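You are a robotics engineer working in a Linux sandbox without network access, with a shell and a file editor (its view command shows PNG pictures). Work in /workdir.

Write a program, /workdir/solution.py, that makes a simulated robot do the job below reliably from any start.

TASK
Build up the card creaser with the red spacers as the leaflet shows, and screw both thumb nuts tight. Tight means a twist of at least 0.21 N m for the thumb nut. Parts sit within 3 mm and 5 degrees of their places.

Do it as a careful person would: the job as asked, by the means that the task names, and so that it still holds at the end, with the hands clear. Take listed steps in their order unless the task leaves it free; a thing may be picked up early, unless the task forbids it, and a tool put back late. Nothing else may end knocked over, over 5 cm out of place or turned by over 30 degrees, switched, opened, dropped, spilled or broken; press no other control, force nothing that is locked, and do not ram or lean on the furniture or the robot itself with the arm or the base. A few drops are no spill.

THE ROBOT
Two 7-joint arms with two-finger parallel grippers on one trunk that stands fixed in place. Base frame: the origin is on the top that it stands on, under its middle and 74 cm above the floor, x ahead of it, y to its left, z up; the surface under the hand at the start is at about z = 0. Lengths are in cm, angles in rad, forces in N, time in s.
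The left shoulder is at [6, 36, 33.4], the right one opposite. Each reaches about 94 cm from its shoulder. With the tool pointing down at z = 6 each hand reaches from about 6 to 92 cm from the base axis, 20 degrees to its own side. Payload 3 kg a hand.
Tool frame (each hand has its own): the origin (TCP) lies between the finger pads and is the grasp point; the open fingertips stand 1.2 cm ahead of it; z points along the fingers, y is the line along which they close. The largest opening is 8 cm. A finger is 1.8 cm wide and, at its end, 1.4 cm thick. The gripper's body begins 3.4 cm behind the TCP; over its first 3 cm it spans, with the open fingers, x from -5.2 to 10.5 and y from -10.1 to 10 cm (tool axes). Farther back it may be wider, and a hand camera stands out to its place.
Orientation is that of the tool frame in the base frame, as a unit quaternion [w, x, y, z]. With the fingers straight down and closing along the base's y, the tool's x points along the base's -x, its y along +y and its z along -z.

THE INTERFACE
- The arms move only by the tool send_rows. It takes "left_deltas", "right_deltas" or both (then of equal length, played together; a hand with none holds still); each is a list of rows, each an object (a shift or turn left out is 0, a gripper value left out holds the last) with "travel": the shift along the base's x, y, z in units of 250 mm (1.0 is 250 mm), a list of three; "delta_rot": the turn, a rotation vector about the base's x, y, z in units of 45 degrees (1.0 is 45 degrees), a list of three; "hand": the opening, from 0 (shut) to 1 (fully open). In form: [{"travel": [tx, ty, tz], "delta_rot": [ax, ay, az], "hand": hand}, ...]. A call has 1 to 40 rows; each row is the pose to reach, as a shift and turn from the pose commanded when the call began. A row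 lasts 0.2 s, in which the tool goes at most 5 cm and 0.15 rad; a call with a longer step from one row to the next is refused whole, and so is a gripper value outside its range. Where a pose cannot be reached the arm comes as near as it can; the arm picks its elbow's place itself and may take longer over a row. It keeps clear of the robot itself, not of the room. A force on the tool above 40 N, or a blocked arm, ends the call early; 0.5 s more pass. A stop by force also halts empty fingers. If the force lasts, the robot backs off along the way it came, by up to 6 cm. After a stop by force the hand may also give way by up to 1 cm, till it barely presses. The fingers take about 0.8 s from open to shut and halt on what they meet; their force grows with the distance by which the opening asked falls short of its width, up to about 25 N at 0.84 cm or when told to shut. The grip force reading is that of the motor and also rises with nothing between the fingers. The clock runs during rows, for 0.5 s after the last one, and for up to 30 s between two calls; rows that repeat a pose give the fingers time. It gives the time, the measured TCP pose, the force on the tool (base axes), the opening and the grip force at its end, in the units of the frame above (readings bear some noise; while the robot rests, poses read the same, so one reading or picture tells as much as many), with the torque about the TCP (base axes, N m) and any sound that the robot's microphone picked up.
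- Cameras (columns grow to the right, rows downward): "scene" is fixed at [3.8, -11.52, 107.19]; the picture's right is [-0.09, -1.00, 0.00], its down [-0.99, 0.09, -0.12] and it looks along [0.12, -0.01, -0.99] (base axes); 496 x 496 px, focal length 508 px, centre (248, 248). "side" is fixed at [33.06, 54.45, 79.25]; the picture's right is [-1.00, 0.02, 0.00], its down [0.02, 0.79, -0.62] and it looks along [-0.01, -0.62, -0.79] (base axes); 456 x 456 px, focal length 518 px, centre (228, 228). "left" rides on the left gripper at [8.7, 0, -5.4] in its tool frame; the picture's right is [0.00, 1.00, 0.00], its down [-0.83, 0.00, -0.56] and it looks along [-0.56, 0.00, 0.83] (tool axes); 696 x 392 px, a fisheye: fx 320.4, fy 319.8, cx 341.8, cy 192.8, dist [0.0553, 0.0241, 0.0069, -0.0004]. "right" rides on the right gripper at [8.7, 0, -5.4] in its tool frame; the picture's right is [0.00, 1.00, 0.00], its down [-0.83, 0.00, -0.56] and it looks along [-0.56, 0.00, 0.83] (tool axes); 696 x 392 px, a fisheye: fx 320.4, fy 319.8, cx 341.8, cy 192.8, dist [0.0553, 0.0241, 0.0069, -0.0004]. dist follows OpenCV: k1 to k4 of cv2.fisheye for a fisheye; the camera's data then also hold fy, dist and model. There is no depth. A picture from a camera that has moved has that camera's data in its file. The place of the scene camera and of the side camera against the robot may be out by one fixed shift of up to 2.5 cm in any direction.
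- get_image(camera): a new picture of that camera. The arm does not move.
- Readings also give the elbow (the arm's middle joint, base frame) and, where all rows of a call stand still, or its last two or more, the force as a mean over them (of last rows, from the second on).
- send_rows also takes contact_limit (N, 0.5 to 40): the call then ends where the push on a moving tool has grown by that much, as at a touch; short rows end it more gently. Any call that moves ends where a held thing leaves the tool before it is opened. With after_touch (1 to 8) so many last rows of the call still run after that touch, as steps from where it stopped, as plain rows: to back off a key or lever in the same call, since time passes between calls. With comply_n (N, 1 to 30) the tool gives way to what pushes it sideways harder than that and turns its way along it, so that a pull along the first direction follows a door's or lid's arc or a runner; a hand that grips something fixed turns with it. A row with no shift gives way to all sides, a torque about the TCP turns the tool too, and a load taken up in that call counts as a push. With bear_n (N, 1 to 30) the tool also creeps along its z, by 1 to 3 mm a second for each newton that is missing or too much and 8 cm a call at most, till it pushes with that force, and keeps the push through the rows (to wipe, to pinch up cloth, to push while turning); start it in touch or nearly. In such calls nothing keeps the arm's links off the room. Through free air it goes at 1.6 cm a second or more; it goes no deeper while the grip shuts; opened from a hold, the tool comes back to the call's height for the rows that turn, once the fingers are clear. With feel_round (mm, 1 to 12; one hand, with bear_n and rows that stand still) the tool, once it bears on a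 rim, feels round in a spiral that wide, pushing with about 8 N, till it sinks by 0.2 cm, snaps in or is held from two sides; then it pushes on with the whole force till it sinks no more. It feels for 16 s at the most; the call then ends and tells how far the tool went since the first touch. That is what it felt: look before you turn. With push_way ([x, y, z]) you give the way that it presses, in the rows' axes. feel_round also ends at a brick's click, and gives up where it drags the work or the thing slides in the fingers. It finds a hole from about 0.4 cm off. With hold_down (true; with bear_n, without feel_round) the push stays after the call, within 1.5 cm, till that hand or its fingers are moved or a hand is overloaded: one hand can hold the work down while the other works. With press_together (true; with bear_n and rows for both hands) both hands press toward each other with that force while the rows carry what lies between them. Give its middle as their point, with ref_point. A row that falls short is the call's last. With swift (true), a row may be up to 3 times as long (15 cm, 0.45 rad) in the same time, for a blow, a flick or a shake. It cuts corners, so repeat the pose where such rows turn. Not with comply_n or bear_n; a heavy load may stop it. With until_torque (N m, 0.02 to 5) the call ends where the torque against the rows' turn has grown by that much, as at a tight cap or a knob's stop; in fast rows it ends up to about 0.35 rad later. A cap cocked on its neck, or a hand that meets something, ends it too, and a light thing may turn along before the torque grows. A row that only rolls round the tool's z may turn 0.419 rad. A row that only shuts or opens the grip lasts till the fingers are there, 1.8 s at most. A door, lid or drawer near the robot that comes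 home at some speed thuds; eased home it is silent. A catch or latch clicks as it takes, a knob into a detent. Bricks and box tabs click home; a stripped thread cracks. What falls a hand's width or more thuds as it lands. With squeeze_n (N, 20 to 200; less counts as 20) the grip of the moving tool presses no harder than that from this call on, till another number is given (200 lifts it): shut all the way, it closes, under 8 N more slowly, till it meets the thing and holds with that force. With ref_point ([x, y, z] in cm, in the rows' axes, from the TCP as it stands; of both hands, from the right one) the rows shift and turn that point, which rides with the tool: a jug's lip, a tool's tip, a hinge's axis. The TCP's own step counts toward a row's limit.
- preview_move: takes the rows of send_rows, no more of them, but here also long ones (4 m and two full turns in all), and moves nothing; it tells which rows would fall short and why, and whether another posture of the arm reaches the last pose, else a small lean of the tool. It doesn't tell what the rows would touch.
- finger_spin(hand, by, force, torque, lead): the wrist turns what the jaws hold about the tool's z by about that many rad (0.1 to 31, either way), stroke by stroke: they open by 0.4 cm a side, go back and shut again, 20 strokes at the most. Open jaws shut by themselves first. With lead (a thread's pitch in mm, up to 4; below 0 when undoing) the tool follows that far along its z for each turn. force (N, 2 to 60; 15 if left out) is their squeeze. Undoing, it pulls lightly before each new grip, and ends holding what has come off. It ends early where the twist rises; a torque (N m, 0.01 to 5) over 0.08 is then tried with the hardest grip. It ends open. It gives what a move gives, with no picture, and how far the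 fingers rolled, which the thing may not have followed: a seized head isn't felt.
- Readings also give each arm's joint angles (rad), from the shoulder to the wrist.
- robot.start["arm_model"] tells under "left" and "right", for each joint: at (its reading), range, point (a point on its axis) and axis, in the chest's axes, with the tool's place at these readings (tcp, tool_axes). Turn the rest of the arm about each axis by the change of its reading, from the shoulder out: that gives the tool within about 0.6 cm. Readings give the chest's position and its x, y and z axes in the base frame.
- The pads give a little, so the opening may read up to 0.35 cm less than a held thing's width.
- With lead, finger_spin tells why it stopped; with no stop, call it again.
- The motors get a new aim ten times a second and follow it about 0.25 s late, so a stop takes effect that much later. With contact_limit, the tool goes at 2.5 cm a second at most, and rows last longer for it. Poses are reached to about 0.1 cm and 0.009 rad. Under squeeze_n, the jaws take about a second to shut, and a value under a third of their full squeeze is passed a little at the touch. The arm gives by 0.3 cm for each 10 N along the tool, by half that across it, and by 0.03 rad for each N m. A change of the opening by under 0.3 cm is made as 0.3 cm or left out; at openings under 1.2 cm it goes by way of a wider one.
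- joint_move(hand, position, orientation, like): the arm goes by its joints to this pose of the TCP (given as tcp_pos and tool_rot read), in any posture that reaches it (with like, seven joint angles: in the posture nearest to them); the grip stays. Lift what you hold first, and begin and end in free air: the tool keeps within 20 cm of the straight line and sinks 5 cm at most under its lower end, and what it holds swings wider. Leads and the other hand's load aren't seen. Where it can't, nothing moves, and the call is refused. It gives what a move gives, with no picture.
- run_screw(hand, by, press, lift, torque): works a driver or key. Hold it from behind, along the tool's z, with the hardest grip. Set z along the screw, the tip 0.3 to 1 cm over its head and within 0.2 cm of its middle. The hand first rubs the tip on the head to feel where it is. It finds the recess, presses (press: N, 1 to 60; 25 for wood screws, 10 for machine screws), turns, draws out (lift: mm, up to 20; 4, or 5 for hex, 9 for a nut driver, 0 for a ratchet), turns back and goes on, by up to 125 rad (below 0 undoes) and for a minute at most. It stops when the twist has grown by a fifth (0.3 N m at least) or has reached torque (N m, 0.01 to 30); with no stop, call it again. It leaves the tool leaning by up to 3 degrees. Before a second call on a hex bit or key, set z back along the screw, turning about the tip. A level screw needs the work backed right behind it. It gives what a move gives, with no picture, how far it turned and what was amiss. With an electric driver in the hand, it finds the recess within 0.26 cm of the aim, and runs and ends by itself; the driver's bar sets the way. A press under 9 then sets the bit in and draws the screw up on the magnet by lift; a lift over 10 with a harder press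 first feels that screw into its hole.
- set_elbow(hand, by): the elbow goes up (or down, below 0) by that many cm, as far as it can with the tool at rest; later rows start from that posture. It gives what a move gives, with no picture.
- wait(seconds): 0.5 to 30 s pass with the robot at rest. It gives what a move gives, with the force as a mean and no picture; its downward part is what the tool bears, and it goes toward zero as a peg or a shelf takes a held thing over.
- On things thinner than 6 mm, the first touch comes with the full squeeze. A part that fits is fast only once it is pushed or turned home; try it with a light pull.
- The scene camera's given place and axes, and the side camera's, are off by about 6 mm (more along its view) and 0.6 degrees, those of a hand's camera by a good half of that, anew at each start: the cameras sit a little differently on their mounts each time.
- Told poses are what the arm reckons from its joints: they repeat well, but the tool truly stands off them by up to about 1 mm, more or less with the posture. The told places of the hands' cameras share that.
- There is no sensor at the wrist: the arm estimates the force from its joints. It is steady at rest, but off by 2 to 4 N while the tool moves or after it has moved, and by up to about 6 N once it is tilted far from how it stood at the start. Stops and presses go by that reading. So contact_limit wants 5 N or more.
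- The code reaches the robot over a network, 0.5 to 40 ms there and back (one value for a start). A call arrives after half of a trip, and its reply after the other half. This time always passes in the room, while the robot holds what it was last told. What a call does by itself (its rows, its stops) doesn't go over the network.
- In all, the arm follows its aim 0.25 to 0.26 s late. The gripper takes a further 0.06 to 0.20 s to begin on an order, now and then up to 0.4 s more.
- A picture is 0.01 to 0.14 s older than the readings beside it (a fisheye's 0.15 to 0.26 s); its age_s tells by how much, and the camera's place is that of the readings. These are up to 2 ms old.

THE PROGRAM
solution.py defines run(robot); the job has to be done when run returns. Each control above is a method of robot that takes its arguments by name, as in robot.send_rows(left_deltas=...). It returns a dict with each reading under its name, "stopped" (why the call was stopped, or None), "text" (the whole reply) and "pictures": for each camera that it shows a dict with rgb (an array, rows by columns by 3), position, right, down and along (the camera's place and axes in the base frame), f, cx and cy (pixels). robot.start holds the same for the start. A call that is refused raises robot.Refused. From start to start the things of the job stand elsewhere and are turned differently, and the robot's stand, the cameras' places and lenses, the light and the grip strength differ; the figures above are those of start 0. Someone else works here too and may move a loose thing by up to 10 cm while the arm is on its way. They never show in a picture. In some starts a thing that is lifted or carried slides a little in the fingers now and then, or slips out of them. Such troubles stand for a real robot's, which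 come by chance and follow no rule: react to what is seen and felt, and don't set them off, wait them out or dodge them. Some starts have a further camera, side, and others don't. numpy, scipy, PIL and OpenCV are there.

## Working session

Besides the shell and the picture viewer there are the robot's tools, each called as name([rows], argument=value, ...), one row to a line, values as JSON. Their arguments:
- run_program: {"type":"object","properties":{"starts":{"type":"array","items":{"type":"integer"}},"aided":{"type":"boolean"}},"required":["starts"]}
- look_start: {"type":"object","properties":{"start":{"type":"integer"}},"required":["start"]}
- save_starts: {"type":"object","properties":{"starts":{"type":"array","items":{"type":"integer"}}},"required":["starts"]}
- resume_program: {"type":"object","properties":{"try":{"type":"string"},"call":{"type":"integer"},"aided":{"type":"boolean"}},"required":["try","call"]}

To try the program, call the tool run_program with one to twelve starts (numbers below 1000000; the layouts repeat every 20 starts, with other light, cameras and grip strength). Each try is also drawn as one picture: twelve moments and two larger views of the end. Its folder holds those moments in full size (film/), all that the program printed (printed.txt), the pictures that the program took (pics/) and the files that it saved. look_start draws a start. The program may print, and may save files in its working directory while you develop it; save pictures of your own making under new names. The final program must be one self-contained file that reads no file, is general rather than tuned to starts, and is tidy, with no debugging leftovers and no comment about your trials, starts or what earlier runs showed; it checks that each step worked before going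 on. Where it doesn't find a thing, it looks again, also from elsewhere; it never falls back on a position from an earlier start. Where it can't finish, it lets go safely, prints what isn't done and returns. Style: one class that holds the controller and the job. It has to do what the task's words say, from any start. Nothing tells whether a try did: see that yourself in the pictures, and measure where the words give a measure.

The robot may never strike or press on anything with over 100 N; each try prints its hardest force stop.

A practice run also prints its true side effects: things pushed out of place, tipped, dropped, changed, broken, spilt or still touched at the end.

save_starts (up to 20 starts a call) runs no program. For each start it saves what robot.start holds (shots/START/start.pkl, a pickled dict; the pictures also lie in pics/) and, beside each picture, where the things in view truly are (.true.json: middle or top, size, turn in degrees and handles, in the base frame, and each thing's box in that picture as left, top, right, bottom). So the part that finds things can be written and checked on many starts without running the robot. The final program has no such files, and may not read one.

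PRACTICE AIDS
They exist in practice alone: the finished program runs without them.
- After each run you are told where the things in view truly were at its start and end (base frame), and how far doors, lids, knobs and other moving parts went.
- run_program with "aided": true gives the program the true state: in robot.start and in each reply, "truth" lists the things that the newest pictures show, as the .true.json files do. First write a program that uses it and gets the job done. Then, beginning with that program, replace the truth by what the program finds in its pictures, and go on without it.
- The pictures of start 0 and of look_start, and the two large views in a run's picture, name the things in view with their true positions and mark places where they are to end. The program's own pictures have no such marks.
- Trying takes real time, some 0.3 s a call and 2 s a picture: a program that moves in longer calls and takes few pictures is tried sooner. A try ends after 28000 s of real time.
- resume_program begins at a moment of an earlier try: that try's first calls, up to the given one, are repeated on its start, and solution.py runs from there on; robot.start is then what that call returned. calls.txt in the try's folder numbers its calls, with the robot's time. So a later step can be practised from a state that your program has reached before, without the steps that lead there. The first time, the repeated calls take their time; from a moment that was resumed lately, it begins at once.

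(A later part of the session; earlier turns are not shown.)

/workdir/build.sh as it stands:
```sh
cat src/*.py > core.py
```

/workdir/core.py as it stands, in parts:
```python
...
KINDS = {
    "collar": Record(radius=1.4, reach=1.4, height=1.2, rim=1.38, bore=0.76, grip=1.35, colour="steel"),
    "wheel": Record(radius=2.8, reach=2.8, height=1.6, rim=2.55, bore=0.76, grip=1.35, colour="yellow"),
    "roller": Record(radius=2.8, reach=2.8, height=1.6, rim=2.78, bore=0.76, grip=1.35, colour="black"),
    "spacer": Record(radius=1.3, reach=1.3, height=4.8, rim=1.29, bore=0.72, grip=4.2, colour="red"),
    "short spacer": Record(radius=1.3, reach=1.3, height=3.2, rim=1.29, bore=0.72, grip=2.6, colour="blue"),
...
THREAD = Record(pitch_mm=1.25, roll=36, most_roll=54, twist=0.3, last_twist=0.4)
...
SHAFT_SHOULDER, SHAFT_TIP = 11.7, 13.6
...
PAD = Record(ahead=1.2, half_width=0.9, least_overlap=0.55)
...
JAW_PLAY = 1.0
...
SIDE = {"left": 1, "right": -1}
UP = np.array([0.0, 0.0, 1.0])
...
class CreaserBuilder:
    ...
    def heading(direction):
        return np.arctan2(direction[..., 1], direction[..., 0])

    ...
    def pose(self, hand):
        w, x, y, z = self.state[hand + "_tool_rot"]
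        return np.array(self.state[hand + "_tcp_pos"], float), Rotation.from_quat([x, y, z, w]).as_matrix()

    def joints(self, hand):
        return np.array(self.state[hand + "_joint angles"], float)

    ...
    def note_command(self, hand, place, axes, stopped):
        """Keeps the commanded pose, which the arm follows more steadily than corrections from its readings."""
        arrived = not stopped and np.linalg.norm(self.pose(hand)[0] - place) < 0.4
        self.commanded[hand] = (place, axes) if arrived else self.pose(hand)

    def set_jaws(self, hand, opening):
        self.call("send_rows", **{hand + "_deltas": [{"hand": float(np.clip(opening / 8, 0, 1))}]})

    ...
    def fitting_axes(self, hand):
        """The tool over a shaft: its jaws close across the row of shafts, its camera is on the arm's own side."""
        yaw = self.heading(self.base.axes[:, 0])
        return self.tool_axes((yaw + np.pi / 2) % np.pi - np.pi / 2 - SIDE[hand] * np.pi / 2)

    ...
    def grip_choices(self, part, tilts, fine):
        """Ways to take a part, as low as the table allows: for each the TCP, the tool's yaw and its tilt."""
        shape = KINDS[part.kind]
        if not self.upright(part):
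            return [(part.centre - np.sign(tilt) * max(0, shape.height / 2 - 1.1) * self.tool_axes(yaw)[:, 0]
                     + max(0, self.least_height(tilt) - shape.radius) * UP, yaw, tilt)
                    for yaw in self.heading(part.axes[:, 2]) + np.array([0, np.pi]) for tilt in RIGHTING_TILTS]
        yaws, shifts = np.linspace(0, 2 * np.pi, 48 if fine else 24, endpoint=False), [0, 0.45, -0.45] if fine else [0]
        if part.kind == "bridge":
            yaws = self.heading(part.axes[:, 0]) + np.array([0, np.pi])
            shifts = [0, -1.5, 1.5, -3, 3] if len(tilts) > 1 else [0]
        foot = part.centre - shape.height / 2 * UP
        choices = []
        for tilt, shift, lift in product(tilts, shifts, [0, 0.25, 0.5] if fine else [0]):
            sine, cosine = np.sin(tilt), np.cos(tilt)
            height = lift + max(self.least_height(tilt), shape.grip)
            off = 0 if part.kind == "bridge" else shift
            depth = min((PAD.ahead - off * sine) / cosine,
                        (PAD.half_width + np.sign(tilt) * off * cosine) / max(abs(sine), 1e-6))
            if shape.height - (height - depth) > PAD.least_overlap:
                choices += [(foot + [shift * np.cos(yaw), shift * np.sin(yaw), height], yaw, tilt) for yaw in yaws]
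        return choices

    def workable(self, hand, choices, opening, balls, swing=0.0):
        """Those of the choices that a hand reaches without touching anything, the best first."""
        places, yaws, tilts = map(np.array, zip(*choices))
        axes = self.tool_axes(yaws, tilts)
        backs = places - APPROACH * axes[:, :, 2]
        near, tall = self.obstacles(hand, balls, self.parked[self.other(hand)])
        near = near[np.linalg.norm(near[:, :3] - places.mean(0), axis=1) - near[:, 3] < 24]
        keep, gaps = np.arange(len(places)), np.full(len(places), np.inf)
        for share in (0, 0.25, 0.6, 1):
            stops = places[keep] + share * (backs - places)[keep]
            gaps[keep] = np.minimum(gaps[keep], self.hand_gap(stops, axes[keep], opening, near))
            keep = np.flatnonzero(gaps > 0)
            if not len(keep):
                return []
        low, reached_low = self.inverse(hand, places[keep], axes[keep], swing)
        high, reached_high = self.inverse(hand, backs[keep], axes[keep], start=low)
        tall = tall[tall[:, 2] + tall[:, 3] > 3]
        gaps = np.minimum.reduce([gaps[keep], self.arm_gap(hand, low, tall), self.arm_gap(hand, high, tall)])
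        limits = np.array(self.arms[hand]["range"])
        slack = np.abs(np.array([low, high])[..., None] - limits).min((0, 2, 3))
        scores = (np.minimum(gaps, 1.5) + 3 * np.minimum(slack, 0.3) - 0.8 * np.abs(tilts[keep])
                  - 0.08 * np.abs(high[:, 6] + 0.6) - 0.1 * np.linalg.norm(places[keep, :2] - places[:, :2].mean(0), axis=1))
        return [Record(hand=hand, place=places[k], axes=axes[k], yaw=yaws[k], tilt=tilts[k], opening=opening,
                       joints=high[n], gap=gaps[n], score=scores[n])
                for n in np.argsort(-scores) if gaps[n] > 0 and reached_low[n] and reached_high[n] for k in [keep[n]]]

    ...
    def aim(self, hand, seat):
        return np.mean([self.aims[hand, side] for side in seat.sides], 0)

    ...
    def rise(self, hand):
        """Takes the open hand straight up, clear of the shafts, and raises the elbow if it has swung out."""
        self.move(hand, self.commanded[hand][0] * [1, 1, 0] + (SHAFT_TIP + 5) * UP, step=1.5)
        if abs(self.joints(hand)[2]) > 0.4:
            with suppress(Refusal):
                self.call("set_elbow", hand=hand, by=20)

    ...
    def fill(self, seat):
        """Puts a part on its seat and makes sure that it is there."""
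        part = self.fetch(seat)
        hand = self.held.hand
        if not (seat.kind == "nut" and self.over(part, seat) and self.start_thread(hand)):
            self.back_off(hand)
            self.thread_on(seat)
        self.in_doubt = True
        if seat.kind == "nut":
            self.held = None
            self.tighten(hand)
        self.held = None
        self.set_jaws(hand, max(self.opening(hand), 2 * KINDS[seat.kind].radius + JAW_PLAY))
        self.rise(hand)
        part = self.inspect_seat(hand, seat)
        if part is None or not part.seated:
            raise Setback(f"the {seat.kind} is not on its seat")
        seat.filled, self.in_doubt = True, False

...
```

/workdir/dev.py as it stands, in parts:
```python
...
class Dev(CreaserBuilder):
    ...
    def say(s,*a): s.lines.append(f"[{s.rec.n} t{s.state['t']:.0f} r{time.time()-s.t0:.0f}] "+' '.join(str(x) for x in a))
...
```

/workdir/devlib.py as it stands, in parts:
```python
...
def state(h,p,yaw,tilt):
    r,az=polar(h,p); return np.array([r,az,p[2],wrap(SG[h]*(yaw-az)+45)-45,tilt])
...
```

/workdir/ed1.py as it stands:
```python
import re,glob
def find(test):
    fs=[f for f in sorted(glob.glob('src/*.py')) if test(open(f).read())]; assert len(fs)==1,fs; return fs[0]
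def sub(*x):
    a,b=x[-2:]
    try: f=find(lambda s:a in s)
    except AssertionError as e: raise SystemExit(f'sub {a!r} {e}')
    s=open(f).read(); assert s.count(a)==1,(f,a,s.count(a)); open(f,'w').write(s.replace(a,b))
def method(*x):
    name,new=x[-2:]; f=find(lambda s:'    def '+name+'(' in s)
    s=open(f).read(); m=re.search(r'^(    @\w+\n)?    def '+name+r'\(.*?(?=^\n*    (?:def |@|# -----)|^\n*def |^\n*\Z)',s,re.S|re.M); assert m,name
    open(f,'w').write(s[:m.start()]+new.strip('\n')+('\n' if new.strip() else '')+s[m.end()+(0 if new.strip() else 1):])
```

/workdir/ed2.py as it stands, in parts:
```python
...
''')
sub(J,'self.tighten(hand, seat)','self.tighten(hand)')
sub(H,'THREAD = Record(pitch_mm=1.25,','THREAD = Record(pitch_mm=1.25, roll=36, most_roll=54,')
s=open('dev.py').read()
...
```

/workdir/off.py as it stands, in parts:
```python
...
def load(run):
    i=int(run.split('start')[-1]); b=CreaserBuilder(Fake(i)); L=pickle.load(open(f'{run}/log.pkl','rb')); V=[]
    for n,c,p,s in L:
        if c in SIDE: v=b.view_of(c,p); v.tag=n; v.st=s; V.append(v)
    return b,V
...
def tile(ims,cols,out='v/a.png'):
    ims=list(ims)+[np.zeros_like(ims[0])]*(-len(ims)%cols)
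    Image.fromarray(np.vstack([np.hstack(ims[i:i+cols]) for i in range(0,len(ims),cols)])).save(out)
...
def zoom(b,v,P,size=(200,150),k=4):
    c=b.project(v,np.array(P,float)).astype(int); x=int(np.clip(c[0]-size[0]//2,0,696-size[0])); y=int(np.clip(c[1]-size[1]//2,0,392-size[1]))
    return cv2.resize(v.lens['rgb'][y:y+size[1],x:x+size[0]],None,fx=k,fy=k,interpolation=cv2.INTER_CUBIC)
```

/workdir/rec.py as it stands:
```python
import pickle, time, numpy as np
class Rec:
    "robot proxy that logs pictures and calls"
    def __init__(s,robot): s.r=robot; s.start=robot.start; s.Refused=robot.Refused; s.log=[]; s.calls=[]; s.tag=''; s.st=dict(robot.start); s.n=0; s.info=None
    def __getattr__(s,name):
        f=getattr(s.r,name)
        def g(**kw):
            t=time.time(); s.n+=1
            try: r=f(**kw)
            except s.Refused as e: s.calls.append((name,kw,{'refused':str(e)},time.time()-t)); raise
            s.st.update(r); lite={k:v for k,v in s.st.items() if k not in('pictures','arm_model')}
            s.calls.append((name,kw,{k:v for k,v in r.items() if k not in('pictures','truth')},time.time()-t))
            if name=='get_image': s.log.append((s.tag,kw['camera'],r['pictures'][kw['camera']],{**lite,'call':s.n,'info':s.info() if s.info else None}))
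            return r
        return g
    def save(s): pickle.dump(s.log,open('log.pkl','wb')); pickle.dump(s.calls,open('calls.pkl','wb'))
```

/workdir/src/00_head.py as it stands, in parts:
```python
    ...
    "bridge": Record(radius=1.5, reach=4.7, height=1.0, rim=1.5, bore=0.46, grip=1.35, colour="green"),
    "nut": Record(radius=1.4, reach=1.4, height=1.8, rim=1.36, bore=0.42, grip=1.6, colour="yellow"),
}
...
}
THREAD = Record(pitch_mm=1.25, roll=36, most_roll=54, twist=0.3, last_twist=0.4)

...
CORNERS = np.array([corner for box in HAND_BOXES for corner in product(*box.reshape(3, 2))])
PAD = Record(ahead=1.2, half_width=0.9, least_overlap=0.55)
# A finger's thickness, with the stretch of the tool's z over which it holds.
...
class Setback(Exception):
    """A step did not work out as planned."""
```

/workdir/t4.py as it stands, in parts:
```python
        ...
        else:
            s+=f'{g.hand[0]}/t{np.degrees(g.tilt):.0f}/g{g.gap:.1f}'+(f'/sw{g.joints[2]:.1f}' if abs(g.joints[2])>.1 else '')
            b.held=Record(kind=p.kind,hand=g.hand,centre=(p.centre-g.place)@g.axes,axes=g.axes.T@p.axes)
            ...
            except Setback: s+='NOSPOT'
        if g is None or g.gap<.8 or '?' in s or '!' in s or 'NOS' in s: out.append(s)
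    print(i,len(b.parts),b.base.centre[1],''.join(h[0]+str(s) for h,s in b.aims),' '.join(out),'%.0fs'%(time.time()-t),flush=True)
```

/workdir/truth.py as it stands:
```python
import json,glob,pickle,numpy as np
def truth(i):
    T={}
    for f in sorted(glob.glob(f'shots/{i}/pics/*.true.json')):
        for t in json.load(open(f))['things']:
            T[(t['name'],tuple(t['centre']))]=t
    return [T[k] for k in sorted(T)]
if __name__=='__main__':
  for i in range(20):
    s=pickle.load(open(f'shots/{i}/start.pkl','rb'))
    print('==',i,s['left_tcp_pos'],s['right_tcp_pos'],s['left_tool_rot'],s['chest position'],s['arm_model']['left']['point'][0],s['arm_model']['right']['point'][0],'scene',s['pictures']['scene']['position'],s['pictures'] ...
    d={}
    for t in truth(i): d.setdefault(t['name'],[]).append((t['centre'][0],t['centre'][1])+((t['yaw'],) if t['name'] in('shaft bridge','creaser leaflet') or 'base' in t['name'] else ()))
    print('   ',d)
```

```bash
cd /workdir; python - <<'E'
import pickle,numpy as np,collections
for s in (40,42,53,46,47,51,55,48):
    c=pickle.load(open(f'runs/023_start{s}/calls.pkl','rb'))
    g=[r[h+'_grip_force'] for n,k,r,t in c for h in('left','right') if h+'_grip_force' in r and r[h+'_grip_force']>15]
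    ref=[(i+1,n,r['refused'][:90]) for i,(n,k,r,t) in enumerate(c) if 'refused' in r]
    print(s,'grip',np.median(g),'refusals',len(ref),ref[:4])
    out=[]
    for i,(n,k,r,t) in enumerate(c):
        if n=='finger_spin' and c[i-1][0]!='finger_spin': h=k['hand']; j=c[i-1][2][h+'_joint angles']; out.append(f'| pre {j[2]:.1f},{j[6]:.1f}')
        if n in('finger_spin','set_elbow') and 'refused' not in r: h=k['hand']; j=r[h+'_joint angles']; out.append(f"{n[0]} {j[2]:.1f},{j[6]:.1f}")
    print('   ',' '.join(out))
print(pickle.load(open('shots/0/start.pkl','rb'))['arm_model']['left']['range'])
E
```

```text
40 grip 25.0 refusals 0 []
    | pre 0.0,-1.2 f 0.2,-3.4 f 0.5,-0.1 f 0.4,-2.7 f 0.4,-2.5 | pre 0.1,-1.2 f 0.6,-3.2 f 0.6,-0.8 f 0.6,-0.8 f 0.7,-1.7 s 0.7,-1.8
42 grip 32.9 refusals 0 []
    | pre 0.0,-1.2 f 0.2,-3.4 f 0.3,-3.2 f 0.5,-0.3 f 0.5,-0.7 f 0.4,-1.6 s 0.4,-1.7 | pre 0.0,-1.2 f 0.6,-3.2 f 0.6,-0.9 f 0.5,0.3 f 0.8,-2.7 s 0.8,-2.8
53 grip 38.9 refusals 0 []
    | pre 0.0,0.4 f 0.3,1.7 f 0.3,1.8 f 1.1,-3.1 f 0.6,-0.4 f 0.7,-1.2 f 0.7,-1.2 f 0.6,-0.3 s 0.7,-0.4 | pre 0.1,0.4 f 0.4,1.6 f 0.6,0.3 f 0.6,-1.2 f 0.6,-0.3 s 0.6,-0.4
46 grip 30.9 refusals 0 []
    | pre 0.1,0.3 f 0.6,1.7 f 0.5,-0.1 f 0.5,-0.0 f 0.6,0.8 s 0.5,0.8 | pre 0.2,0.2 f 1.1,2.1 f 0.9,1.5 f 0.8,1.2 f 0.7,1.0 f 0.4,-0.8 f 0.5,-0.3 f 0.6,0.5 s 0.3,0.6
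47 grip 33.6 refusals 0 []
    | pre 0.0,-1.2 f 0.2,-3.4 f 0.5,-0.4 f 0.5,-0.9 f 0.4,-1.8 s 0.4,-1.8 | pre 0.0,-1.2 f 0.6,-3.2 f 0.6,-0.8 f 0.6,-0.8 f 0.7,-1.7 s 0.7,-1.8
51 grip 25.9 refusals 0 []
    | pre 0.1,0.3 f 0.6,1.7 f 0.5,-0.0 f 0.5,-0.0 f 0.6,0.8 s 0.6,0.8 | pre 0.2,0.2 f 1.1,2.1 f 0.4,-0.8 f 0.6,0.1 f 0.7,1.0 s 0.4,1.1
55 grip 43.9 refusals 0 []
    | pre 0.2,0.3 f 0.6,1.6 f 1.2,2.1 f 0.8,-0.3 f 0.8,-0.5 f 1.5,2.1 f 0.8,-0.7 f 0.8,-0.2 f 1.0,0.6 s 0.7,0.6 | pre 0.2,0.2 f 1.1,2.1 f 0.7,0.7 f 0.4,-0.7 f 0.5,-0.1 f 0.7,0.7 s 0.4,0.8
48 grip 23.9 refusals 0 []
    | pre 0.2,-1.1 f 1.0,-3.1 f 0.7,-0.7 f 0.7,-0.7 f 1.2,-3.4 s 1.2,-3.6 | pre 0.1,-1.1 f 1.0,-3.0 f 0.7,-0.6 f 1.0,-2.2 f 0.4,0.9 f 0.9,-1.8 f 1.0,-2.1 f 0.9,-1.9 f 1.0,-2.1 s 0.8,-2.4
[[-2.86234, 2.86234], [-1.72788, 1.72788], [-2.86234, 2.86234], [0.10472, 3.03687], [-2.86234, 2.86234], [-0.57596, 3.12414], [-3.64774, 2.07694]]
```

```bash
cd /workdir; cat off.py | head -70
```

```text
import pickle,glob,numpy as np,cv2,time
from core import *
from PIL import Image
np.set_printoptions(precision=2,suppress=True,linewidth=170)
NAME={'steel collar':'collar','creasing wheel':'wheel','rubber roller':'roller','long spacer':'spacer','short spacer':'short spacer','shaft bridge':'bridge','thumb nut':'nut'}
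class Fake:
    def __init__(s,i): s.start=pickle.load(open(f'/workdir/shots/{i%20}/start.pkl','rb'))
def load(run):
    i=int(run.split('start')[-1]); b=CreaserBuilder(Fake(i)); L=pickle.load(open(f'{run}/log.pkl','rb')); V=[]
    for n,c,p,s in L:
        if c in SIDE: v=b.view_of(c,p); v.tag=n; v.st=s; V.append(v)
    return b,V
def truths(V):
    T=[]
    for v in V:
        for t in v.st.get('truth',[]):
            if not any(u['name']==t['name'] and np.allclose(u['centre'],t['centre'],atol=.5) for u in T): T.append(t)
    return T
def draw(b,v,parts,box=None,k=3):
    im=cv2.resize(v.lens['rgb'],None,fx=k,fy=k,interpolation=cv2.INTER_CUBIC)
    for p in parts:
        m=b.match_edges(v,b.outline(p.kind),p.centre,p.axes,2)
        for P,col,r in((b.project(v,m.points@p.axes.T+p.centre),(255,0,255),18),(m.pixels,(0,255,255),12)):
            for q in P: cv2.circle(im,tuple((((q+.5)*k-.5)*16).astype(int)),r,col,-1,cv2.LINE_AA,4)
    if box is not None:
        c=b.project(v,parts[0].centre).astype(int); x=int(np.clip(c[0]-box[0]//2,0,696-box[0])); y=int(np.clip(c[1]-box[1]//2,0,392-box[1])); im=im[y*k:(y+box[1])*k,x*k:(x+box[0])*k]
    return im
def tile(ims,cols,out='v/a.png'):
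    ims=list(ims)+[np.zeros_like(ims[0])]*(-len(ims)%cols)
    Image.fromarray(np.vstack([np.hstack(ims[i:i+cols]) for i in range(0,len(ims),cols)])).save(out)
SURV=sorted(glob.glob('runs/01[34]_start*'))
def load2(run):
    b,V=load(run); b.mounts=V[-1].st['info']['mounts']; b.base=V[-1].st['info']['base']; return b,V
def zoom(b,v,P,size=(200,150),k=4):
    c=b.project(v,np.array(P,float)).astype(int); x=int(np.clip(c[0]-size[0]//2,0,696-size[0])); y=int(np.clip(c[1]-size[1]//2,0,392-size[1]))
    return cv2.resize(v.lens['rgb'][y:y+size[1],x:x+size[0]],None,fx=k,fy=k,interpolation=cv2.INTER_CUBIC)
```

```bash
cd /workdir; python - <<'E'
import pickle,numpy as np
for s in (5,1,16):
    L=pickle.load(open(f'runs/020_start{s}/log.pkl','rb')); c=pickle.load(open(f'runs/020_start{s}/calls.pkl','rb'))
    g=[r[h+'_grip_force'] for n,k,r,t in c for h in('left','right') if h+'_grip_force' in r and r[h+'_grip_force']>15]
    print(s,'grip',np.median(g),[(i+1,r.get('fingers rolled'),k.get('torque'),bool(r['stopped'])) for i,(n,k,r,t) in enumerate(c) if n=='finger_spin'])
    for tag,cam,p,st in L:
        N=[(t['centre'],t['yaw']) for t in st.get('truth',[]) if 'nut' in t['name'] and t['centre'][2]>10]
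        if N: print('   ',st['call'],tag,N)
E
```

```text
5 grip 39.9 [(646, 17.994, 0.3, False), (647, 14.486, 0.3, True), (648, 0.035, 0.3, True), (649, 3.002, 0.5, False), (699, 17.994, 0.3, False), (700, 14.678, 0.3, True), (701, 0.0, 0.3, True), (702, 3.002, 0.5, False)]
    642 inspect_hold [([23.5, -0.2, 16.5], 109.0)]
    653 height_on_shaft [([23.5, -0.1, 13.8], 17.0)]
    656 height_on_shaft [([23.5, -0.1, 13.8], 17.0)]
    662 pick [([23.5, -0.1, 13.8], 17.0)]
    666 pick [([23.5, -0.1, 13.8], 17.0)]
    669 pick [([23.5, -0.1, 13.8], 17.0)]
    672 inspect_hold [([23.5, -0.1, 13.8], 17.0)]
    683 pick [([23.5, -0.1, 13.8], 17.0)]
    687 pick [([23.5, -0.1, 13.8], 17.0)]
    690 pick [([23.5, -0.1, 13.8], 17.0)]
    695 inspect_hold [([23.5, -0.1, 13.8], 17.0), ([23.5, -5.8, 16.5], 75.0)]
    706 height_on_shaft [([23.5, -0.1, 13.8], 17.0), ([23.5, -5.8, 13.8], -13.0)]
    712 height_on_shaft [([23.5, -0.1, 13.8], 17.0), ([23.5, -5.8, 13.8], -13.0)]
1 grip 24.0 [(626, 17.802, 0.3, False), (627, 14.87, 0.3, True), (628, 0.0, 0.3, True), (629, 3.002, 0.5, False), (659, 17.802, 0.3, False), (660, 14.87, 0.3, True), (661, 0.017, 0.3, True), (662, 3.002, 0.5, False)]
    541 inspect_hold [([23.5, 9.9, 16.6], -55.0)]
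    547 inspect_hold [([23.5, 9.8, 16.0], -55.0)]
    553 inspect_hold [([23.5, 9.8, 16.0], -54.0)]
    559 inspect_hold [([23.5, 10.1, 16.0], -36.0)]
    565 inspect_hold [([23.5, 10.5, 15.7], -36.0)]
    571 inspect_hold [([23.2, 9.8, 15.9], -35.0)]
    577 inspect_hold [([23.8, 9.9, 15.9], -34.0)]
    583 inspect_hold [([23.5, 9.6, 15.9], -33.0)]
    586 inspect_hold [([23.5, 9.6, 15.9], -33.0)]
    610 inspect_hold [([23.5, 9.8, 16.6], -48.0)]
    616 inspect_hold [([23.5, 9.9, 16.0], -47.0)]
    622 inspect_hold [([23.5, 9.9, 16.0], -47.0)]
    633 height_on_shaft [([23.5, 9.9, 13.8], -137.0)]
    636 height_on_shaft [([23.5, 9.9, 13.8], -137.0)]
    641 pick [([23.5, 9.9, 13.8], -137.0)]
    645 pick [([23.5, 9.9, 13.8], -137.0)]
    648 pick [([23.5, 9.9, 13.8], -137.0)]
    655 inspect_hold [([23.5, 4.2, 16.4], 118.0), ([23.5, 9.9, 13.8], -137.0)]
    666 height_on_shaft [([23.5, 4.2, 13.8], 13.0), ([23.5, 9.9, 13.8], -137.0)]
    669 height_on_shaft [([23.5, 4.2, 13.8], 13.0), ([23.5, 9.9, 13.8], -137.0)]
16 grip 28.0 [(479, 17.994, 0.3, False), (480, 14.94, 0.3, True), (481, 6.004, 0.3, False), (482, 6.004, 0.3, False), (483, 1.065, 0.3, True), (484, 5.149, 0.3, True), (485, 3.002, 0.5, False), (524, 17.994, 0.3, False), (525, 8.43, 0.3, False), (526, 9.582, 0.3, False), (527, 2.705, 0.3, True), (528, 3.334, 0.3, True), (529, 3.002, 0.5, False)]
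    475 inspect_hold [([23.5, -0.1, 16.6], 34.0)]
    489 height_on_shaft [([23.5, -0.1, 13.8], -73.0)]
    492 height_on_shaft [([23.5, -0.1, 13.8], -73.0)]
    496 pick [([23.5, -0.1, 13.8], -73.0)]
    500 pick [([23.5, -0.1, 13.8], -73.0)]
    503 pick [([23.5, -0.1, 13.8], -73.0)]
    508 inspect_hold [([23.5, -0.1, 13.8], -73.0), ([23.5, -5.7, 16.6], 113.0)]
    514 inspect_hold [([23.5, -0.1, 13.8], -73.0), ([23.4, -5.8, 16.0], 113.0)]
    520 inspect_hold [([23.5, -0.1, 13.8], -73.0), ([23.4, -5.8, 16.0], 113.0)]
    533 height_on_shaft [([23.5, -0.1, 13.8], -73.0), ([23.5, -5.8, 13.8], 14.0)]
    539 look_round [([23.5, -0.1, 13.8], -73.0), ([23.5, -5.8, 13.8], 14.0)]
    542 look_round [([23.5, -0.1, 13.8], -73.0), ([23.5, -5.8, 13.8], 14.0)]
    545 look_round [([23.5, -0.1, 13.8], -73.0), ([23.5, -5.8, 13.8], 14.0)]
    550 look_round [([23.5, -0.1, 13.8], -73.0), ([23.5, -5.8, 13.8], 14.0)]
    553 look_round [([23.5, -0.1, 13.8], -73.0), ([23.5, -5.8, 13.8], 14.0)]
    556 look_round [([23.5, -0.1, 13.8], -73.0), ([23.5, -5.8, 13.8], 14.0)]
    559 look_round [([23.5, -0.1, 13.8], -73.0), ([23.5, -5.8, 13.8], 14.0)]
    562 look_round [([23.5, -0.1, 13.8], -73.0), ([23.5, -5.8, 13.8], 14.0)]
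    566 look_round [([23.5, -0.1, 13.8], -73.0), ([23.5, -5.8, 13.8], 14.0)]
    572 look_round [([23.5, -0.1, 13.8], -73.0), ([23.5, -5.8, 13.8], 14.0)]
    575 look_round [([23.5, -0.1, 13.8], -73.0), ([23.5, -5.8, 13.8], 14.0)]
    579 look_round [([23.5, -0.1, 13.8], -73.0), ([23.5, -5.8, 13.8], 14.0)]
    583 look_round [([23.5, -0.1, 13.8], -73.0), ([23.5, -5.8, 13.8], 14.0)]
    586 look_round [([23.5, -0.1, 13.8], -73.0), ([23.5, -5.8, 13.8], 14.0)]
    589 look_round [([23.5, -0.1, 13.8], -73.0), ([23.5, -5.8, 13.8], 14.0)]
    594 look_round [([23.5, -0.1, 13.8], -73.0), ([23.5, -5.8, 13.8], 14.0)]
    597 look_round [([23.5, -0.1, 13.8], -73.0), ([23.5, -5.8, 13.8], 14.0)]
    600 look_round [([23.5, -0.1, 13.8], -73.0), ([23.5, -5.8, 13.8], 14.0)]
    603 look_round [([23.5, -0.1, 13.8], -73.0), ([23.5, -5.8, 13.8], 14.0)]
    606 look_round [([23.5, -0.1, 13.8], -73.0), ([23.5, -5.8, 13.8], 14.0)]
    610 look_round [([23.5, -0.1, 13.8], -73.0), ([23.5, -5.8, 13.8], 14.0)]
    616 look_round [([23.5, -0.1, 13.8], -73.0), ([23.5, -5.8, 13.8], 14.0)]
    619 look_round [([23.5, -0.1, 13.8], -73.0), ([23.5, -5.8, 13.8], 14.0)]
    623 look_round [([23.5, -0.1, 13.8], -73.0), ([23.5, -5.8, 13.8], 14.0)]
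    627 look_round [([23.5, -0.1, 13.8], -73.0), ([23.5, -5.8, 13.8], 14.0)]
    630 look_round [([23.5, -0.1, 13.8], -73.0), ([23.5, -5.8, 13.8], 14.0)]
    633 look_round [([23.5, -0.1, 13.8], -73.0), ([23.5, -5.8, 13.8], 14.0)]
    638 look_round [([23.5, -0.1, 13.8], -73.0), ([23.5, -5.8, 13.8], 14.0)]
    641 look_round [([23.5, -0.1, 13.8], -73.0), ([23.5, -5.8, 13.8], 14.0)]
    644 look_round [([23.5, -0.1, 13.8], -73.0), ([23.5, -5.8, 13.8], 14.0)]
    647 look_round [([23.5, -0.1, 13.8], -73.0), ([23.5, -5.8, 13.8], 14.0)]
    650 look_round [([23.5, -0.1, 13.8], -73.0), ([23.5, -5.8, 13.8], 14.0)]
    654 look_round [([23.5, -0.1, 13.8], -73.0), ([23.5, -5.8, 13.8], 14.0)]
    660 look_round [([23.5, -0.1, 13.8], -73.0), ([23.5, -5.8, 13.8], 14.0)]
    663 look_round [([23.5, -0.1, 13.8], -73.0), ([23.5, -5.8, 13.8], 14.0)]
    667 look_round [([23.5, -0.1, 13.8], -73.0), ([23.5, -5.8, 13.8], 14.0)]
    671 look_round [([23.5, -0.1, 13.8], -73.0), ([23.5, -5.8, 13.8], 14.0)]
    674 look_round [([23.5, -0.1, 13.8], -73.0), ([23.5, -5.8, 13.8], 14.0)]
    677 look_round [([23.5, -0.1, 13.8], -73.0), ([23.5, -5.8, 13.8], 14.0)]
    682 look_round [([23.5, -0.1, 13.8], -73.0), ([23.5, -5.8, 13.8], 14.0)]
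    685 look_round [([23.5, -0.1, 13.8], -73.0), ([23.5, -5.8, 13.8], 14.0)]
    688 look_round [([23.5, -0.1, 13.8], -73.0), ([23.5, -5.8, 13.8], 14.0)]
    691 look_round [([23.5, -0.1, 13.8], -73.0), ([23.5, -5.8, 13.8], 14.0)]
    694 look_round [([23.5, -0.1, 13.8], -73.0), ([23.5, -5.8, 13.8], 14.0)]
    698 look_round [([23.5, -0.1, 13.8], -73.0), ([23.5, -5.8, 13.8], 14.0)]
    704 look_round [([23.5, -0.1, 13.8], -73.0), ([23.5, -5.8, 13.8], 14.0)]
    707 look_round [([23.5, -0.1, 13.8], -73.0), ([23.5, -5.8, 13.8], 14.0)]
    711 look_round [([23.5, -0.1, 13.8], -73.0), ([23.5, -5.8, 13.8], 14.0)]
    715 look_round [([23.5, -0.1, 13.8], -73.0), ([23.5, -5.8, 13.8], 14.0)]
    718 look_round [([23.5, -0.1, 13.8], -73.0), ([23.5, -5.8, 13.8], 14.0)]
    721 look_round [([23.5, -0.1, 13.8], -73.0), ([23.5, -5.8, 13.8], 14.0)]
    726 look_round [([23.5, -0.1, 13.8], -73.0), ([23.5, -5.8, 13.8], 14.0)]
    729 look_round [([23.5, -0.1, 13.8], -73.0), ([23.5, -5.8, 13.8], 14.0)]
    732 look_round [([23.5, -0.1, 13.8], -73.0), ([23.5, -5.8, 13.8], 14.0)]
    735 look_round [([23.5, -0.1, 13.8], -73.0), ([23.5, -5.8, 13.8], 14.0)]
    738 look_round [([23.5, -0.1, 13.8], -73.0), ([23.5, -5.8, 13.8], 14.0)]
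    742 look_round [([23.5, -0.1, 13.8], -73.0), ([23.5, -5.8, 13.8], 14.0)]
    748 look_round [([23.5, -0.1, 13.8], -73.0), ([23.5, -5.8, 13.8], 14.0)]
    751 look_round [([23.5, -0.1, 13.8], -73.0), ([23.5, -5.8, 13.8], 14.0)]
    755 look_round [([23.5, -0.1, 13.8], -73.0), ([23.5, -5.8, 13.8], 14.0)]
    759 look_round [([23.5, -0.1, 13.8], -73.0), ([23.5, -5.8, 13.8], 14.0)]
    762 look_round [([23.5, -0.1, 13.8], -73.0), ([23.5, -5.8, 13.8], 14.0)]
    765 look_round [([23.5, -0.1, 13.8], -73.0), ([23.5, -5.8, 13.8], 14.0)]
    770 look_round [([23.5, -0.1, 13.8], -73.0), ([23.5, -5.8, 13.8], 14.0)]
    773 look_round [([23.5, -0.1, 13.8], -73.0), ([23.5, -5.8, 13.8], 14.0)]
    776 look_round [([23.5, -0.1, 13.8], -73.0), ([23.5, -5.8, 13.8], 14.0)]
    779 look_round [([23.5, -0.1, 13.8], -73.0), ([23.5, -5.8, 13.8], 14.0)]
    782 look_round [([23.5, -0.1, 13.8], -73.0), ([23.5, -5.8, 13.8], 14.0)]
    786 look_round [([23.5, -0.1, 13.8], -73.0), ([23.5, -5.8, 13.8], 14.0)]
    792 look_round [([23.5, -0.1, 13.8], -73.0), ([23.5, -5.8, 13.8], 14.0)]
    795 look_round [([23.5, -0.1, 13.8], -73.0), ([23.5, -5.8, 13.8], 14.0)]
    799 look_round [([23.5, -0.1, 13.8], -73.0), ([23.5, -5.8, 13.8], 14.0)]
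```

```bash
cd /workdir; cat > ed4.py <<'E'
from ed1 import *
sub('THREAD = Record(pitch_mm=1.25, roll=36, most_roll=54, twist=0.3, last_twist=0.4)','THREAD = Record(pitch_mm=1.25, roll=36, twist=0.26, stroke=1.1)')
sub('bore=0.42, grip=1.6,','bore=0.42, grip=1.7,')
method('rise','')
method('tighten','''
    def lean_on_nut(self, hand, seat):
        """Turns a nut in slow strokes that are long enough for the pads to slide over its ribs."""
        place = seat.centre + self.aim(hand, seat) + (KINDS["nut"].grip - KINDS["nut"].height / 2) * UP
        for start in (0.6, 0.45):
            axes = self.turn(UP, start) @ self.fitting_axes(hand)
            self.move(hand, place, axes)
            self.set_jaws(hand, 0)
            self.move(hand, place, self.turn(UP, -THREAD.stroke) @ axes, roll=0.05, contact_limit=20)
            self.set_jaws(hand, 2 * KINDS["nut"].radius + JAW_PLAY)

    def tighten(self, hand, seat):
        """Runs a nut down until the twist rises, leans on it, and makes sure that it then takes the twist at once."""
        rolled, leant = 0.0, False
        for _ in range(7):
            reply = self.call("finger_spin", hand=hand, by=float(np.clip(THREAD.roll - rolled, 4, 18)),
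                              lead=THREAD.pitch_mm, torque=THREAD.twist)
            self.commanded[hand] = self.pose(hand)
            rolled += reply.get("fingers rolled", 0)
            if "twist" in (reply["stopped"] or ""):
                if leant:
                    return
                self.lean_on_nut(hand, seat)
                leant = True
        raise Setback("the nut does not get tight")
''')
sub('''            self.tighten(hand)
''','''            self.tighten(hand, seat)
''')
sub('        self.rise(hand)\n','        self.move(hand, self.commanded[hand][0] * [1, 1, 0] + (SHAFT_TIP + 5) * UP, step=1.5)\n')
method('rows','''
    def rows(self, hand, place, axes=None, step=2.5, roll=0.12):
        """Rows that lead in a straight line from the pose last commanded to a new one."""
        origin, tool = self.commanded[hand]
        turn = np.zeros(3) if axes is None else Rotation.from_matrix(axes @ tool.T).as_rotvec()
        angle = np.linalg.norm(turn) + 1e-9
        count = min(40, int(max(np.linalg.norm(place - origin) / step, angle / roll)) + 1)
        return [{"travel": ((place - origin) * k / count / 25).tolist(),
                 "delta_rot": (turn * min(1, roll * k / angle) / (np.pi / 4)).tolist()} for k in range(1, count + 1)]
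''')
method('move','''
    def move(self, hand, place, axes=None, step=2.5, roll=0.12, **options):
        """Moves in a straight line and returns why the move was stopped, if it was."""
        rows = self.rows(hand, place, axes, step, roll)
        stopped = self.call("send_rows", **{hand + "_deltas": rows}, **options)["stopped"]
        self.note_command(hand, place, self.commanded[hand][1] if axes is None else axes, stopped)
        return stopped
''')
E
python ed4.py && sh build.sh
cat > exp4.py <<'E'
from dev import *
import builtins
def job(b,h='left'):
    L=pickle.load(open('/workdir/runs/023_start48/log.pkl','rb')); vars(b).update(pickle.loads([x for x in L if x[3]['call']<599][-1][3]['info']['snap'])); b.held=None; b.commanded={k:b.pose(k) for k in SIDE}
    seat=b.seats[-1]; C=seat.centre
    def nut():
        r=b.robot.get_image(camera=h); t=min((t for t in r['truth'] if 'nut' in t['name']),key=lambda t:np.linalg.norm(np.array(t['centre'])-C)); return float(t['yaw'])
    def yaw(): return float(np.degrees(b.heading(b.pose(h)[1][:,0])))
    call=b.call
    def spy(control,**k):
        r=call(control,**k)
        if control=='finger_spin' or 'contact_limit' in k: b.say('   after',control,'nut',nut(),b.pose(h)[0],b.state[h+'_force'],b.joints(h)[[2,6]])
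        return r
    b.call=spy; b.tighten(h,seat); b.call=call; end=nut(); data=[]
    P=C+b.aim(h,seat)+.7*UP; A=b.fitting_axes(h)
    b.move(h,P,A); b.set_jaws(h,0)
    for rep in range(4):
        for k in range(12):
            b.move(h,P,b.turn(UP,.12)@b.commanded[h][1]); data.append((rep,-1,yaw(),b.state[h+'_torque'][2],nut()))
            if data[-1][-1]>end+32: break
        b.set_jaws(h,3.8); b.move(h,P,b.turn(UP,.4+.13*rep)@A); b.set_jaws(h,0)
        for k in range(100):
            b.move(h,P,b.turn(UP,-.009)@b.commanded[h][1]); data.append((rep,1,yaw(),b.state[h+'_torque'][2],nut() if k%5==0 or k==99 else np.nan))
    b.set_jaws(h,3.8); pickle.dump((end,data),open('curve.pkl','wb'))
E
```

```text
(no output)
```

resume_program(try="023_start48", call=599, aided=true)

```text
start 48: the program ran to its end; ended at 1463 s after 574 calls; force stops 0; side effects: none; picture: runs/025_start48/film.png
truly, at the start (base frame, cm): steel collar middle [38.4, -1.5, 0.6], turned 107.0 degrees; creasing wheel middle [23.3, 11.3, 0.8], turned 1.0 degrees; long spacer middle [33.6, 17.5, 2.4], turned 90.0 degrees; creasing wheel middle [11.3, -13.0, 0.8], turned -83.0 degrees; steel collar middle [32.1, -10.9, 0.6], turned -82.0 degrees; steel collar middle [23.1, 1.5, 0.6], turned 34.0 degrees; rubber roller middle [42.3, -43.4, 0.8], turned -173.0 degrees; long spacer middle [32.8, -36.9, 2.4], turned 96.0 degrees; rubber roller middle [32.3, -28.1, 0.8], turned -15.0 degrees; steel collar middle [32.4, -0.2, 0.6], turned -161.0 degrees; shaft bridge middle [20.5, -33.5, 0.5], turned -169.0 degrees; thumb nut middle [44.9, 17.6, 0.9], turned 16.0 degrees; thumb nut middle [16.5, 4.1, 0.9], turned -50.0 degrees; creaser leaflet middle [57.6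, -14.5, 13.3], turned -91.0 degrees; short spacer middle [25.0, -45.0, 1.6], turned -90.0 degrees
truly, at the end (base frame, cm): steel collar middle [23.5, -15.9, 11.2], turned 62.0 degrees; creasing wheel middle [23.5, -10.1, 3.4], turned 15.0 degrees; long spacer middle [23.5, -10.2, 6.6], turned 75.0 degrees; creasing wheel middle [23.5, -10.1, 9.8], turned -114.0 degrees; rubber roller middle [23.5, -15.9, 9.8], turned 111.0 degrees; long spacer middle [23.5, -15.9, 6.6], turned 97.0 degrees; rubber roller middle [23.5, -15.9, 3.4], turned 1.0 degrees; shaft bridge middle [23.4, -13.0, 12.4], turned 90.0 degrees; thumb nut middle [23.5, -15.9, 13.8], turned -105.0 degrees; thumb nut middle [23.5, -10.2, 13.8], turned -106.0 degrees; short spacer middle [25.0, -45.0, 1.6], turned -90.0 degrees; creaser leaflet middle [57.6, -14.5, 13.3], turned -91.0 degrees; short spacer middle [25.0, 19.0, 1.6], turned -90.0 degrees
real 759 s
```

```bash
cd /workdir; cut -c1-170 runs/025_start48/trace.txt; python - <<'E'
import pickle,numpy as np
np.set_printoptions(precision=2,suppress=True,linewidth=200)
end,d=pickle.load(open('runs/025_start48/curve.pkl','rb')); d=np.array(d); print('end',end)
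print('undo',d[d[:,1]<0][:,[0,3,4]].T)
F=d[d[:,1]>0]; out=[]
for rep in range(4):
    f=F[F[:,0]==rep]; k=~np.isnan(f[:,4]); n=np.interp(np.arange(len(f)),np.flatnonzero(k),f[k,4]); out.append(np.c_[n,f[:,3],np.gradient(np.convolve(np.pad(n,5,'edge'),np.ones(11)/11,'valid'))])
    print(rep,'nut',f[k,4][::2],'\n  tq',f[:,3].reshape(10,10).mean(1))
o=np.vstack(out); mv=o[:,2]<-.12
for a in range(-60,-110,-4):
    m=(o[:,0]<=a)&(o[:,0]>a-4)&mv
    if m.any(): print(a-2,m.sum(),round(o[m,1].mean(),3),round(o[m,1].std(),2))
E
```

```text
[1 t1091 r64]     finger_spin STOP the twist at the wrist rose to the torque asked for [ 23.49 -15.86  14.66] [1.5, -0.7, -0.5] 14.05 open 4.17
[2 t1091 r66]    after finger_spin nut -99.0 [ 23.49 -15.86  14.66] [1.5, -0.7, -0.5] [ 0.63 -0.52]
[6 t1099 r79]    after send_rows nut -105.0 [ 23.5  -15.83  14.53] [1.7, 0.1, -0.2] [ 0.64 -0.59]
[11 t1108 r92]    after send_rows nut -106.0 [ 23.5  -15.84  14.54] [4.3, -2.5, -0.2] [ 0.66 -0.72]
[13 t1133 r121]     finger_spin STOP the twist at the wrist rose to the torque asked for [ 23.52 -15.86  14.54] [1.7, -1.2, -0.8] 1.361 open 4.29
[14 t1133 r122]    after finger_spin nut -106.0 [ 23.52 -15.86  14.54] [1.7, -1.2, -0.8] [ 0.92 -2.08]
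end -106.0
undo [[   0.      0.      0.      0.      0.      1.      1.      1.      1.      1.      2.      2.      2.      2.      2.      2.      2.      2.      3.      3.      3.      3.      3.      3.
     3.      3.      3.      3.      3.      3.  ]
 [  -0.25    0.03   -0.18   -0.23   -0.16   -0.32   -0.13   -0.06   -0.08    0.03   -0.2    -0.26   -0.18   -0.29   -0.15   -0.17   -0.18   -0.15   -0.1    -0.18   -0.12   -0.06   -0.08   -0.04
    -0.34   -0.44   -0.39   -0.14   -0.06   -0.09]
 [-100.    -93.    -86.    -79.    -73.    -98.    -91.    -84.    -77.    -70.   -102.   -102.   -102.   -101.    -93.    -87.    -80.    -72.   -105.   -105.   -104.   -104.   -104.   -104.
  -104.    -97.    -90.    -83.    -76.    -69.  ]]
0 nut [ -73.  -78.  -83.  -88.  -93.  -97.  -97.  -98.  -98.  -99. -102.] 
  tq [-0.02  0.01  0.04  0.03  0.01  0.04 -0.   -0.12 -0.11  0.13]
1 nut [ -71.  -76.  -82.  -87.  -92.  -97. -101. -102. -102. -102. -102.] 
  tq [-0.04 -0.04 -0.05  0.03  0.06 -0.   -0.   -0.03 -0.   -0.06]
2 nut [ -73.  -77.  -81.  -86.  -90.  -95.  -99. -103. -105. -105. -105.] 
  tq [ 0.03 -0.04  0.06  0.16  0.22  0.26  0.3   0.3   0.25  0.1 ]
3 nut [ -69.  -74.  -78.  -81.  -84.  -89.  -93.  -98. -102. -104. -105.] 
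  tq [-0.12 -0.16 -0.09 -0.14 -0.14 -0.05  0.05  0.17  0.28  0.21]
-70 9 -0.101 0.05
-74 31 -0.045 0.07
-78 36 -0.052 0.06
-82 38 -0.057 0.08
-86 31 0.005 0.12
-90 35 0.041 0.1
-94 34 0.086 0.1
-98 39 0.108 0.12
-102 40 0.21 0.12
-106 8 0.272 0.05
```

```bash
cd /workdir; export OMP_NUM_THREADS=1; cat > ed5.py <<'E'
from ed1 import *
sub('for start in (0.6, 0.45):','for start in (0.6, 0.45, 0.3):')
sub('PAD = Record(ahead=1.2, half_width=0.9, least_overlap=0.55)','''PAD = Record(ahead=1.2, half_width=0.9)
# How far down a part's side the pads must reach: on a creasing wheel, past its ridge.
LEAST_BITE, WHEEL_BITE = 0.55, 1.05''')
sub('if shape.height - (height - depth) > PAD.least_overlap:','if shape.height - (height - depth) > (WHEEL_BITE if part.kind == "wheel" else LEAST_BITE):')
sub('''- 0.08 * np.abs(high[:, 6] + 0.6) - 0.1 * np.linalg.norm(places[keep, :2] - places[:, :2].mean(0), axis=1))''','''- 0.08 * np.abs(high[:, 6] + 0.6) - 0.1 * np.linalg.norm(places[keep, :2] - places[:, :2].mean(0), axis=1)
                  - 0.5 * (places[keep, 2] - places[:, 2].min()))''')
E
python ed5.py; sh build.sh; sed -i "s|s+=f'{g.hand\[0\]}/t{np.degrees(g.tilt):.0f}/g{g.gap:.1f}'|s+=f'{g.hand[0]}/t{np.degrees(g.tilt):.0f}/g{g.gap:.1f}/h{((p.centre-g.place)@g.axes)[[0,2]].round(1).tolist()}'|; s/if g is None or g.gap<.8 or/if g is None or abs(g.tilt)>.38 or g.gap<.8 or/" t4.py
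(timeout 500 python t4.py 0 1 2 3 4 5 6 7 8 9 > o1.txt 2>&1 &  timeout 500 python t4.py 10 11 12 13 14 15 16 17 18 19 > o2.txt 2>&1; wait); cat o1.txt o2.txt
```

```text
0 14 -3.0 l0l1r0r1 spacer[30, -46]r/t35/g3.8/h[-1.0, 1.5] collar[10, -24]?r/t48/g0.2/h[-0.5, 1.0] collar[16, 1]R?l/t12/g0.5/h[-0.2, 0.9] 6s
1 14 7.0 l1r0r1 wheel[7, 12]r/t24/g1.8/h[-0.3, 0.7] collar[31, 38]l/t35/g2.3/h[-0.6, 0.9] 4s
2 14 -3.0 l0l1r0r1 wheel[25, 36]l/t35/g1.6/h[-0.5, 0.7] collar[11, 10]r/t24/g1.0/h[-0.4, 0.9] collar[14, 26]?l/t48/g0.4/h[-0.8, 0.7] collar[36, -42]r/t24/g2.8/h[-0.4, 0.9] 6s
3 14 7.0 l1r0r1 wheel[8, 13]r/t24/g1.4/h[-0.3, 0.7] bridge[42, 2]r/t24/g1.0/h[2.3, 2.2] collar[13, 6]?r/t0/g1.1/h[0.0, 0.8]/sw1.0 nut[29, -2]Rr/t-10/g0.6/h[0.1, 0.8] 7s
4 14 -13.0 l0l1 wheel[23, 27]r/t35/g2.9/h[-0.5, 0.7] spacer[33, -43]r/t35/g4.3/h[-1.0, 1.5] roller[17, -29]?r/t48/g0.9/h[-0.7, 1.2] 10s
5 13 -3.0 l0l1r0r1 spacer[22, -29]l/t45/g1.5/h[-1.3, 1.3] 7s
6 14 -3.0 l0l1r0r1 wheel[10, 1]!r/t-21/g0.0/h[-0.1, 0.9] nut[36, -44]r/t24/g4.4/h[-0.3, 0.7] 5s
7 14 -3.0 l0l1r0r1 wheel[8, 23]?r/t-21/g0.1/h[-0.1, 0.9] roller[11, 0]!l/t-21/g0.1/h[-0.1, 0.9] nut[15, -25]r/t45/g1.0/h[-0.6, 0.6] 10s
8 14 -13.0 l0l1 bridge[20, -33]r/t40/g1.0/h[0.4, 1.8] 3s
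9 13 -3.0 l0l1r0r1 collar[14, 3]R?l/t0/g1.3/h[0.0, 0.8] nut[22, -28]l/t45/g1.8/h[-0.6, 0.6] 4s
10 14 7.0 l1r0r1 wheel[16, 21]?r/t-5/g0.9/h[0.5, 0.6] spacer[24, 33]r/t45/g1.9/h[-1.3, 1.3] collar[32, 38]l/t35/g1.7/h[-0.6, 0.9] 7s
11 14 -3.0 l0l1r0r1 wheel[6, 14]r/t45/g1.0/h[-0.6, 0.6] bridge[10, -13]l/t24/g1.8/h[-3.2, -0.2] collar[11, 2]?r/t-18/g0.3/h[-0.1, 1.1] collar[13, -5]R?r/t-10/g1.0/h[0.2, 0.9] 12s
12 14 -3.0 l0l1r0r1 collar[19, -38]r/t51/g1.7/h[-0.8, 1.2] nut[12, 3]Rr/t-14/g0.7/h[-0.2, 1.1] 8s
13 14 7.0 l1r0r1 wheel[33, 45]l/t24/g4.8/h[-0.3, 0.7] spacer[16, 30]l/t60/g1.2/h[-1.8, 1.5] bridge[31, 0]?l/t0/g0.4/h[3.0, 0.8]/sw0.5 collar[17, -30]?r/t48/g0.2/h[-0.6, 1.2] collar[27, 27]r/t24/g2.3/h[-0.4, 0.9] 8s
14 14 -13.0 l0l1 roller[24, -35]l/t35/g1.3/h[-0.5, 0.7] bridge[34, -45]r/t35/g1.7/h[-0.7, 0.9] collar[21, -27]l/t40/g0.8/h[-0.8, 1.0] collar[34, -37]r/t24/g1.6/h[-0.4, 0.9] 19s
15 14 -3.0 l0l1r0r1 wheel[20, 39]l/t45/g1.4/h[-0.6, 0.6] bridge[14, 3]?r/t35/g0.3/h[1.8, 2.7] 4s
16 13 -3.0 l0l1r0r1 spacer[20, 26]r/t45/g2.1/h[-1.3, 1.3] bridge[9, -12]l/t8/g0.8/h[2.8, 1.4] collar[11, 22]r/t-20/g0.7/h[0.3, 0.9] 2s
17 14 -3.0 l0l1r0r1 roller[35, -47]r/t24/g4.5/h[-0.3, 0.7] bridge[8, 10]l/t-20/g0.5/h[3.2, -0.0] nut[4, -11]l/t24/g1.1/h[-0.3, 0.7] nut[42, -12]r/t24/g0.6/h[-0.3, 0.7] 3s
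18 13 -13.0 l0l1 roller[26, -28]l/t24/g2.0/h[-0.3, 0.7] collar[3, -19]l/t-21/g0.6/h[-0.1, 1.1] nut[10, -12]l/t-10/g0.7/h[0.1, 0.8] 11s
19 14 7.0 l1r0r1 wheel[14, 9]r/t16/g0.6/h[0.2, 0.8] spacer[20, 39]l/t45/g1.2/h[-1.3, 1.3] collar[4, 22]l/t45/g0.9/h[-0.7, 0.7] 5s
```

```bash
cd /workdir; export OMP_NUM_THREADS=1; cat > t23.py <<'E'
from off import *
def at(run,n):
    b,V=load(run); v=V[n]; vars(b).update(pickle.loads(v.st['info']['snap'])); return b,V
if __name__=='__main__':
    b,V=at('runs/023_start47',158)
    ims=[zoom(b,V[155],[15.24,-25.4,.9],k=2),zoom(b,V[156],[15.24,-25.4,.9],k=2),zoom(b,V[157],[15.26,-20.55,5.93],k=2),zoom(b,V[158],[35.5,-11.5,.9],k=2)]
    ims+=[zoom(b,V[k],[23.5,-5.85,8],k=2) for k in(72,73)]
    b,V=at('runs/023_start46',64); ims+=[zoom(b,V[k],[29.6,12.9,.8],(400,300),k=1) for k in(63,64)]
    tile(ims,4)
E
python t23.py
```

```text
(no output)
```

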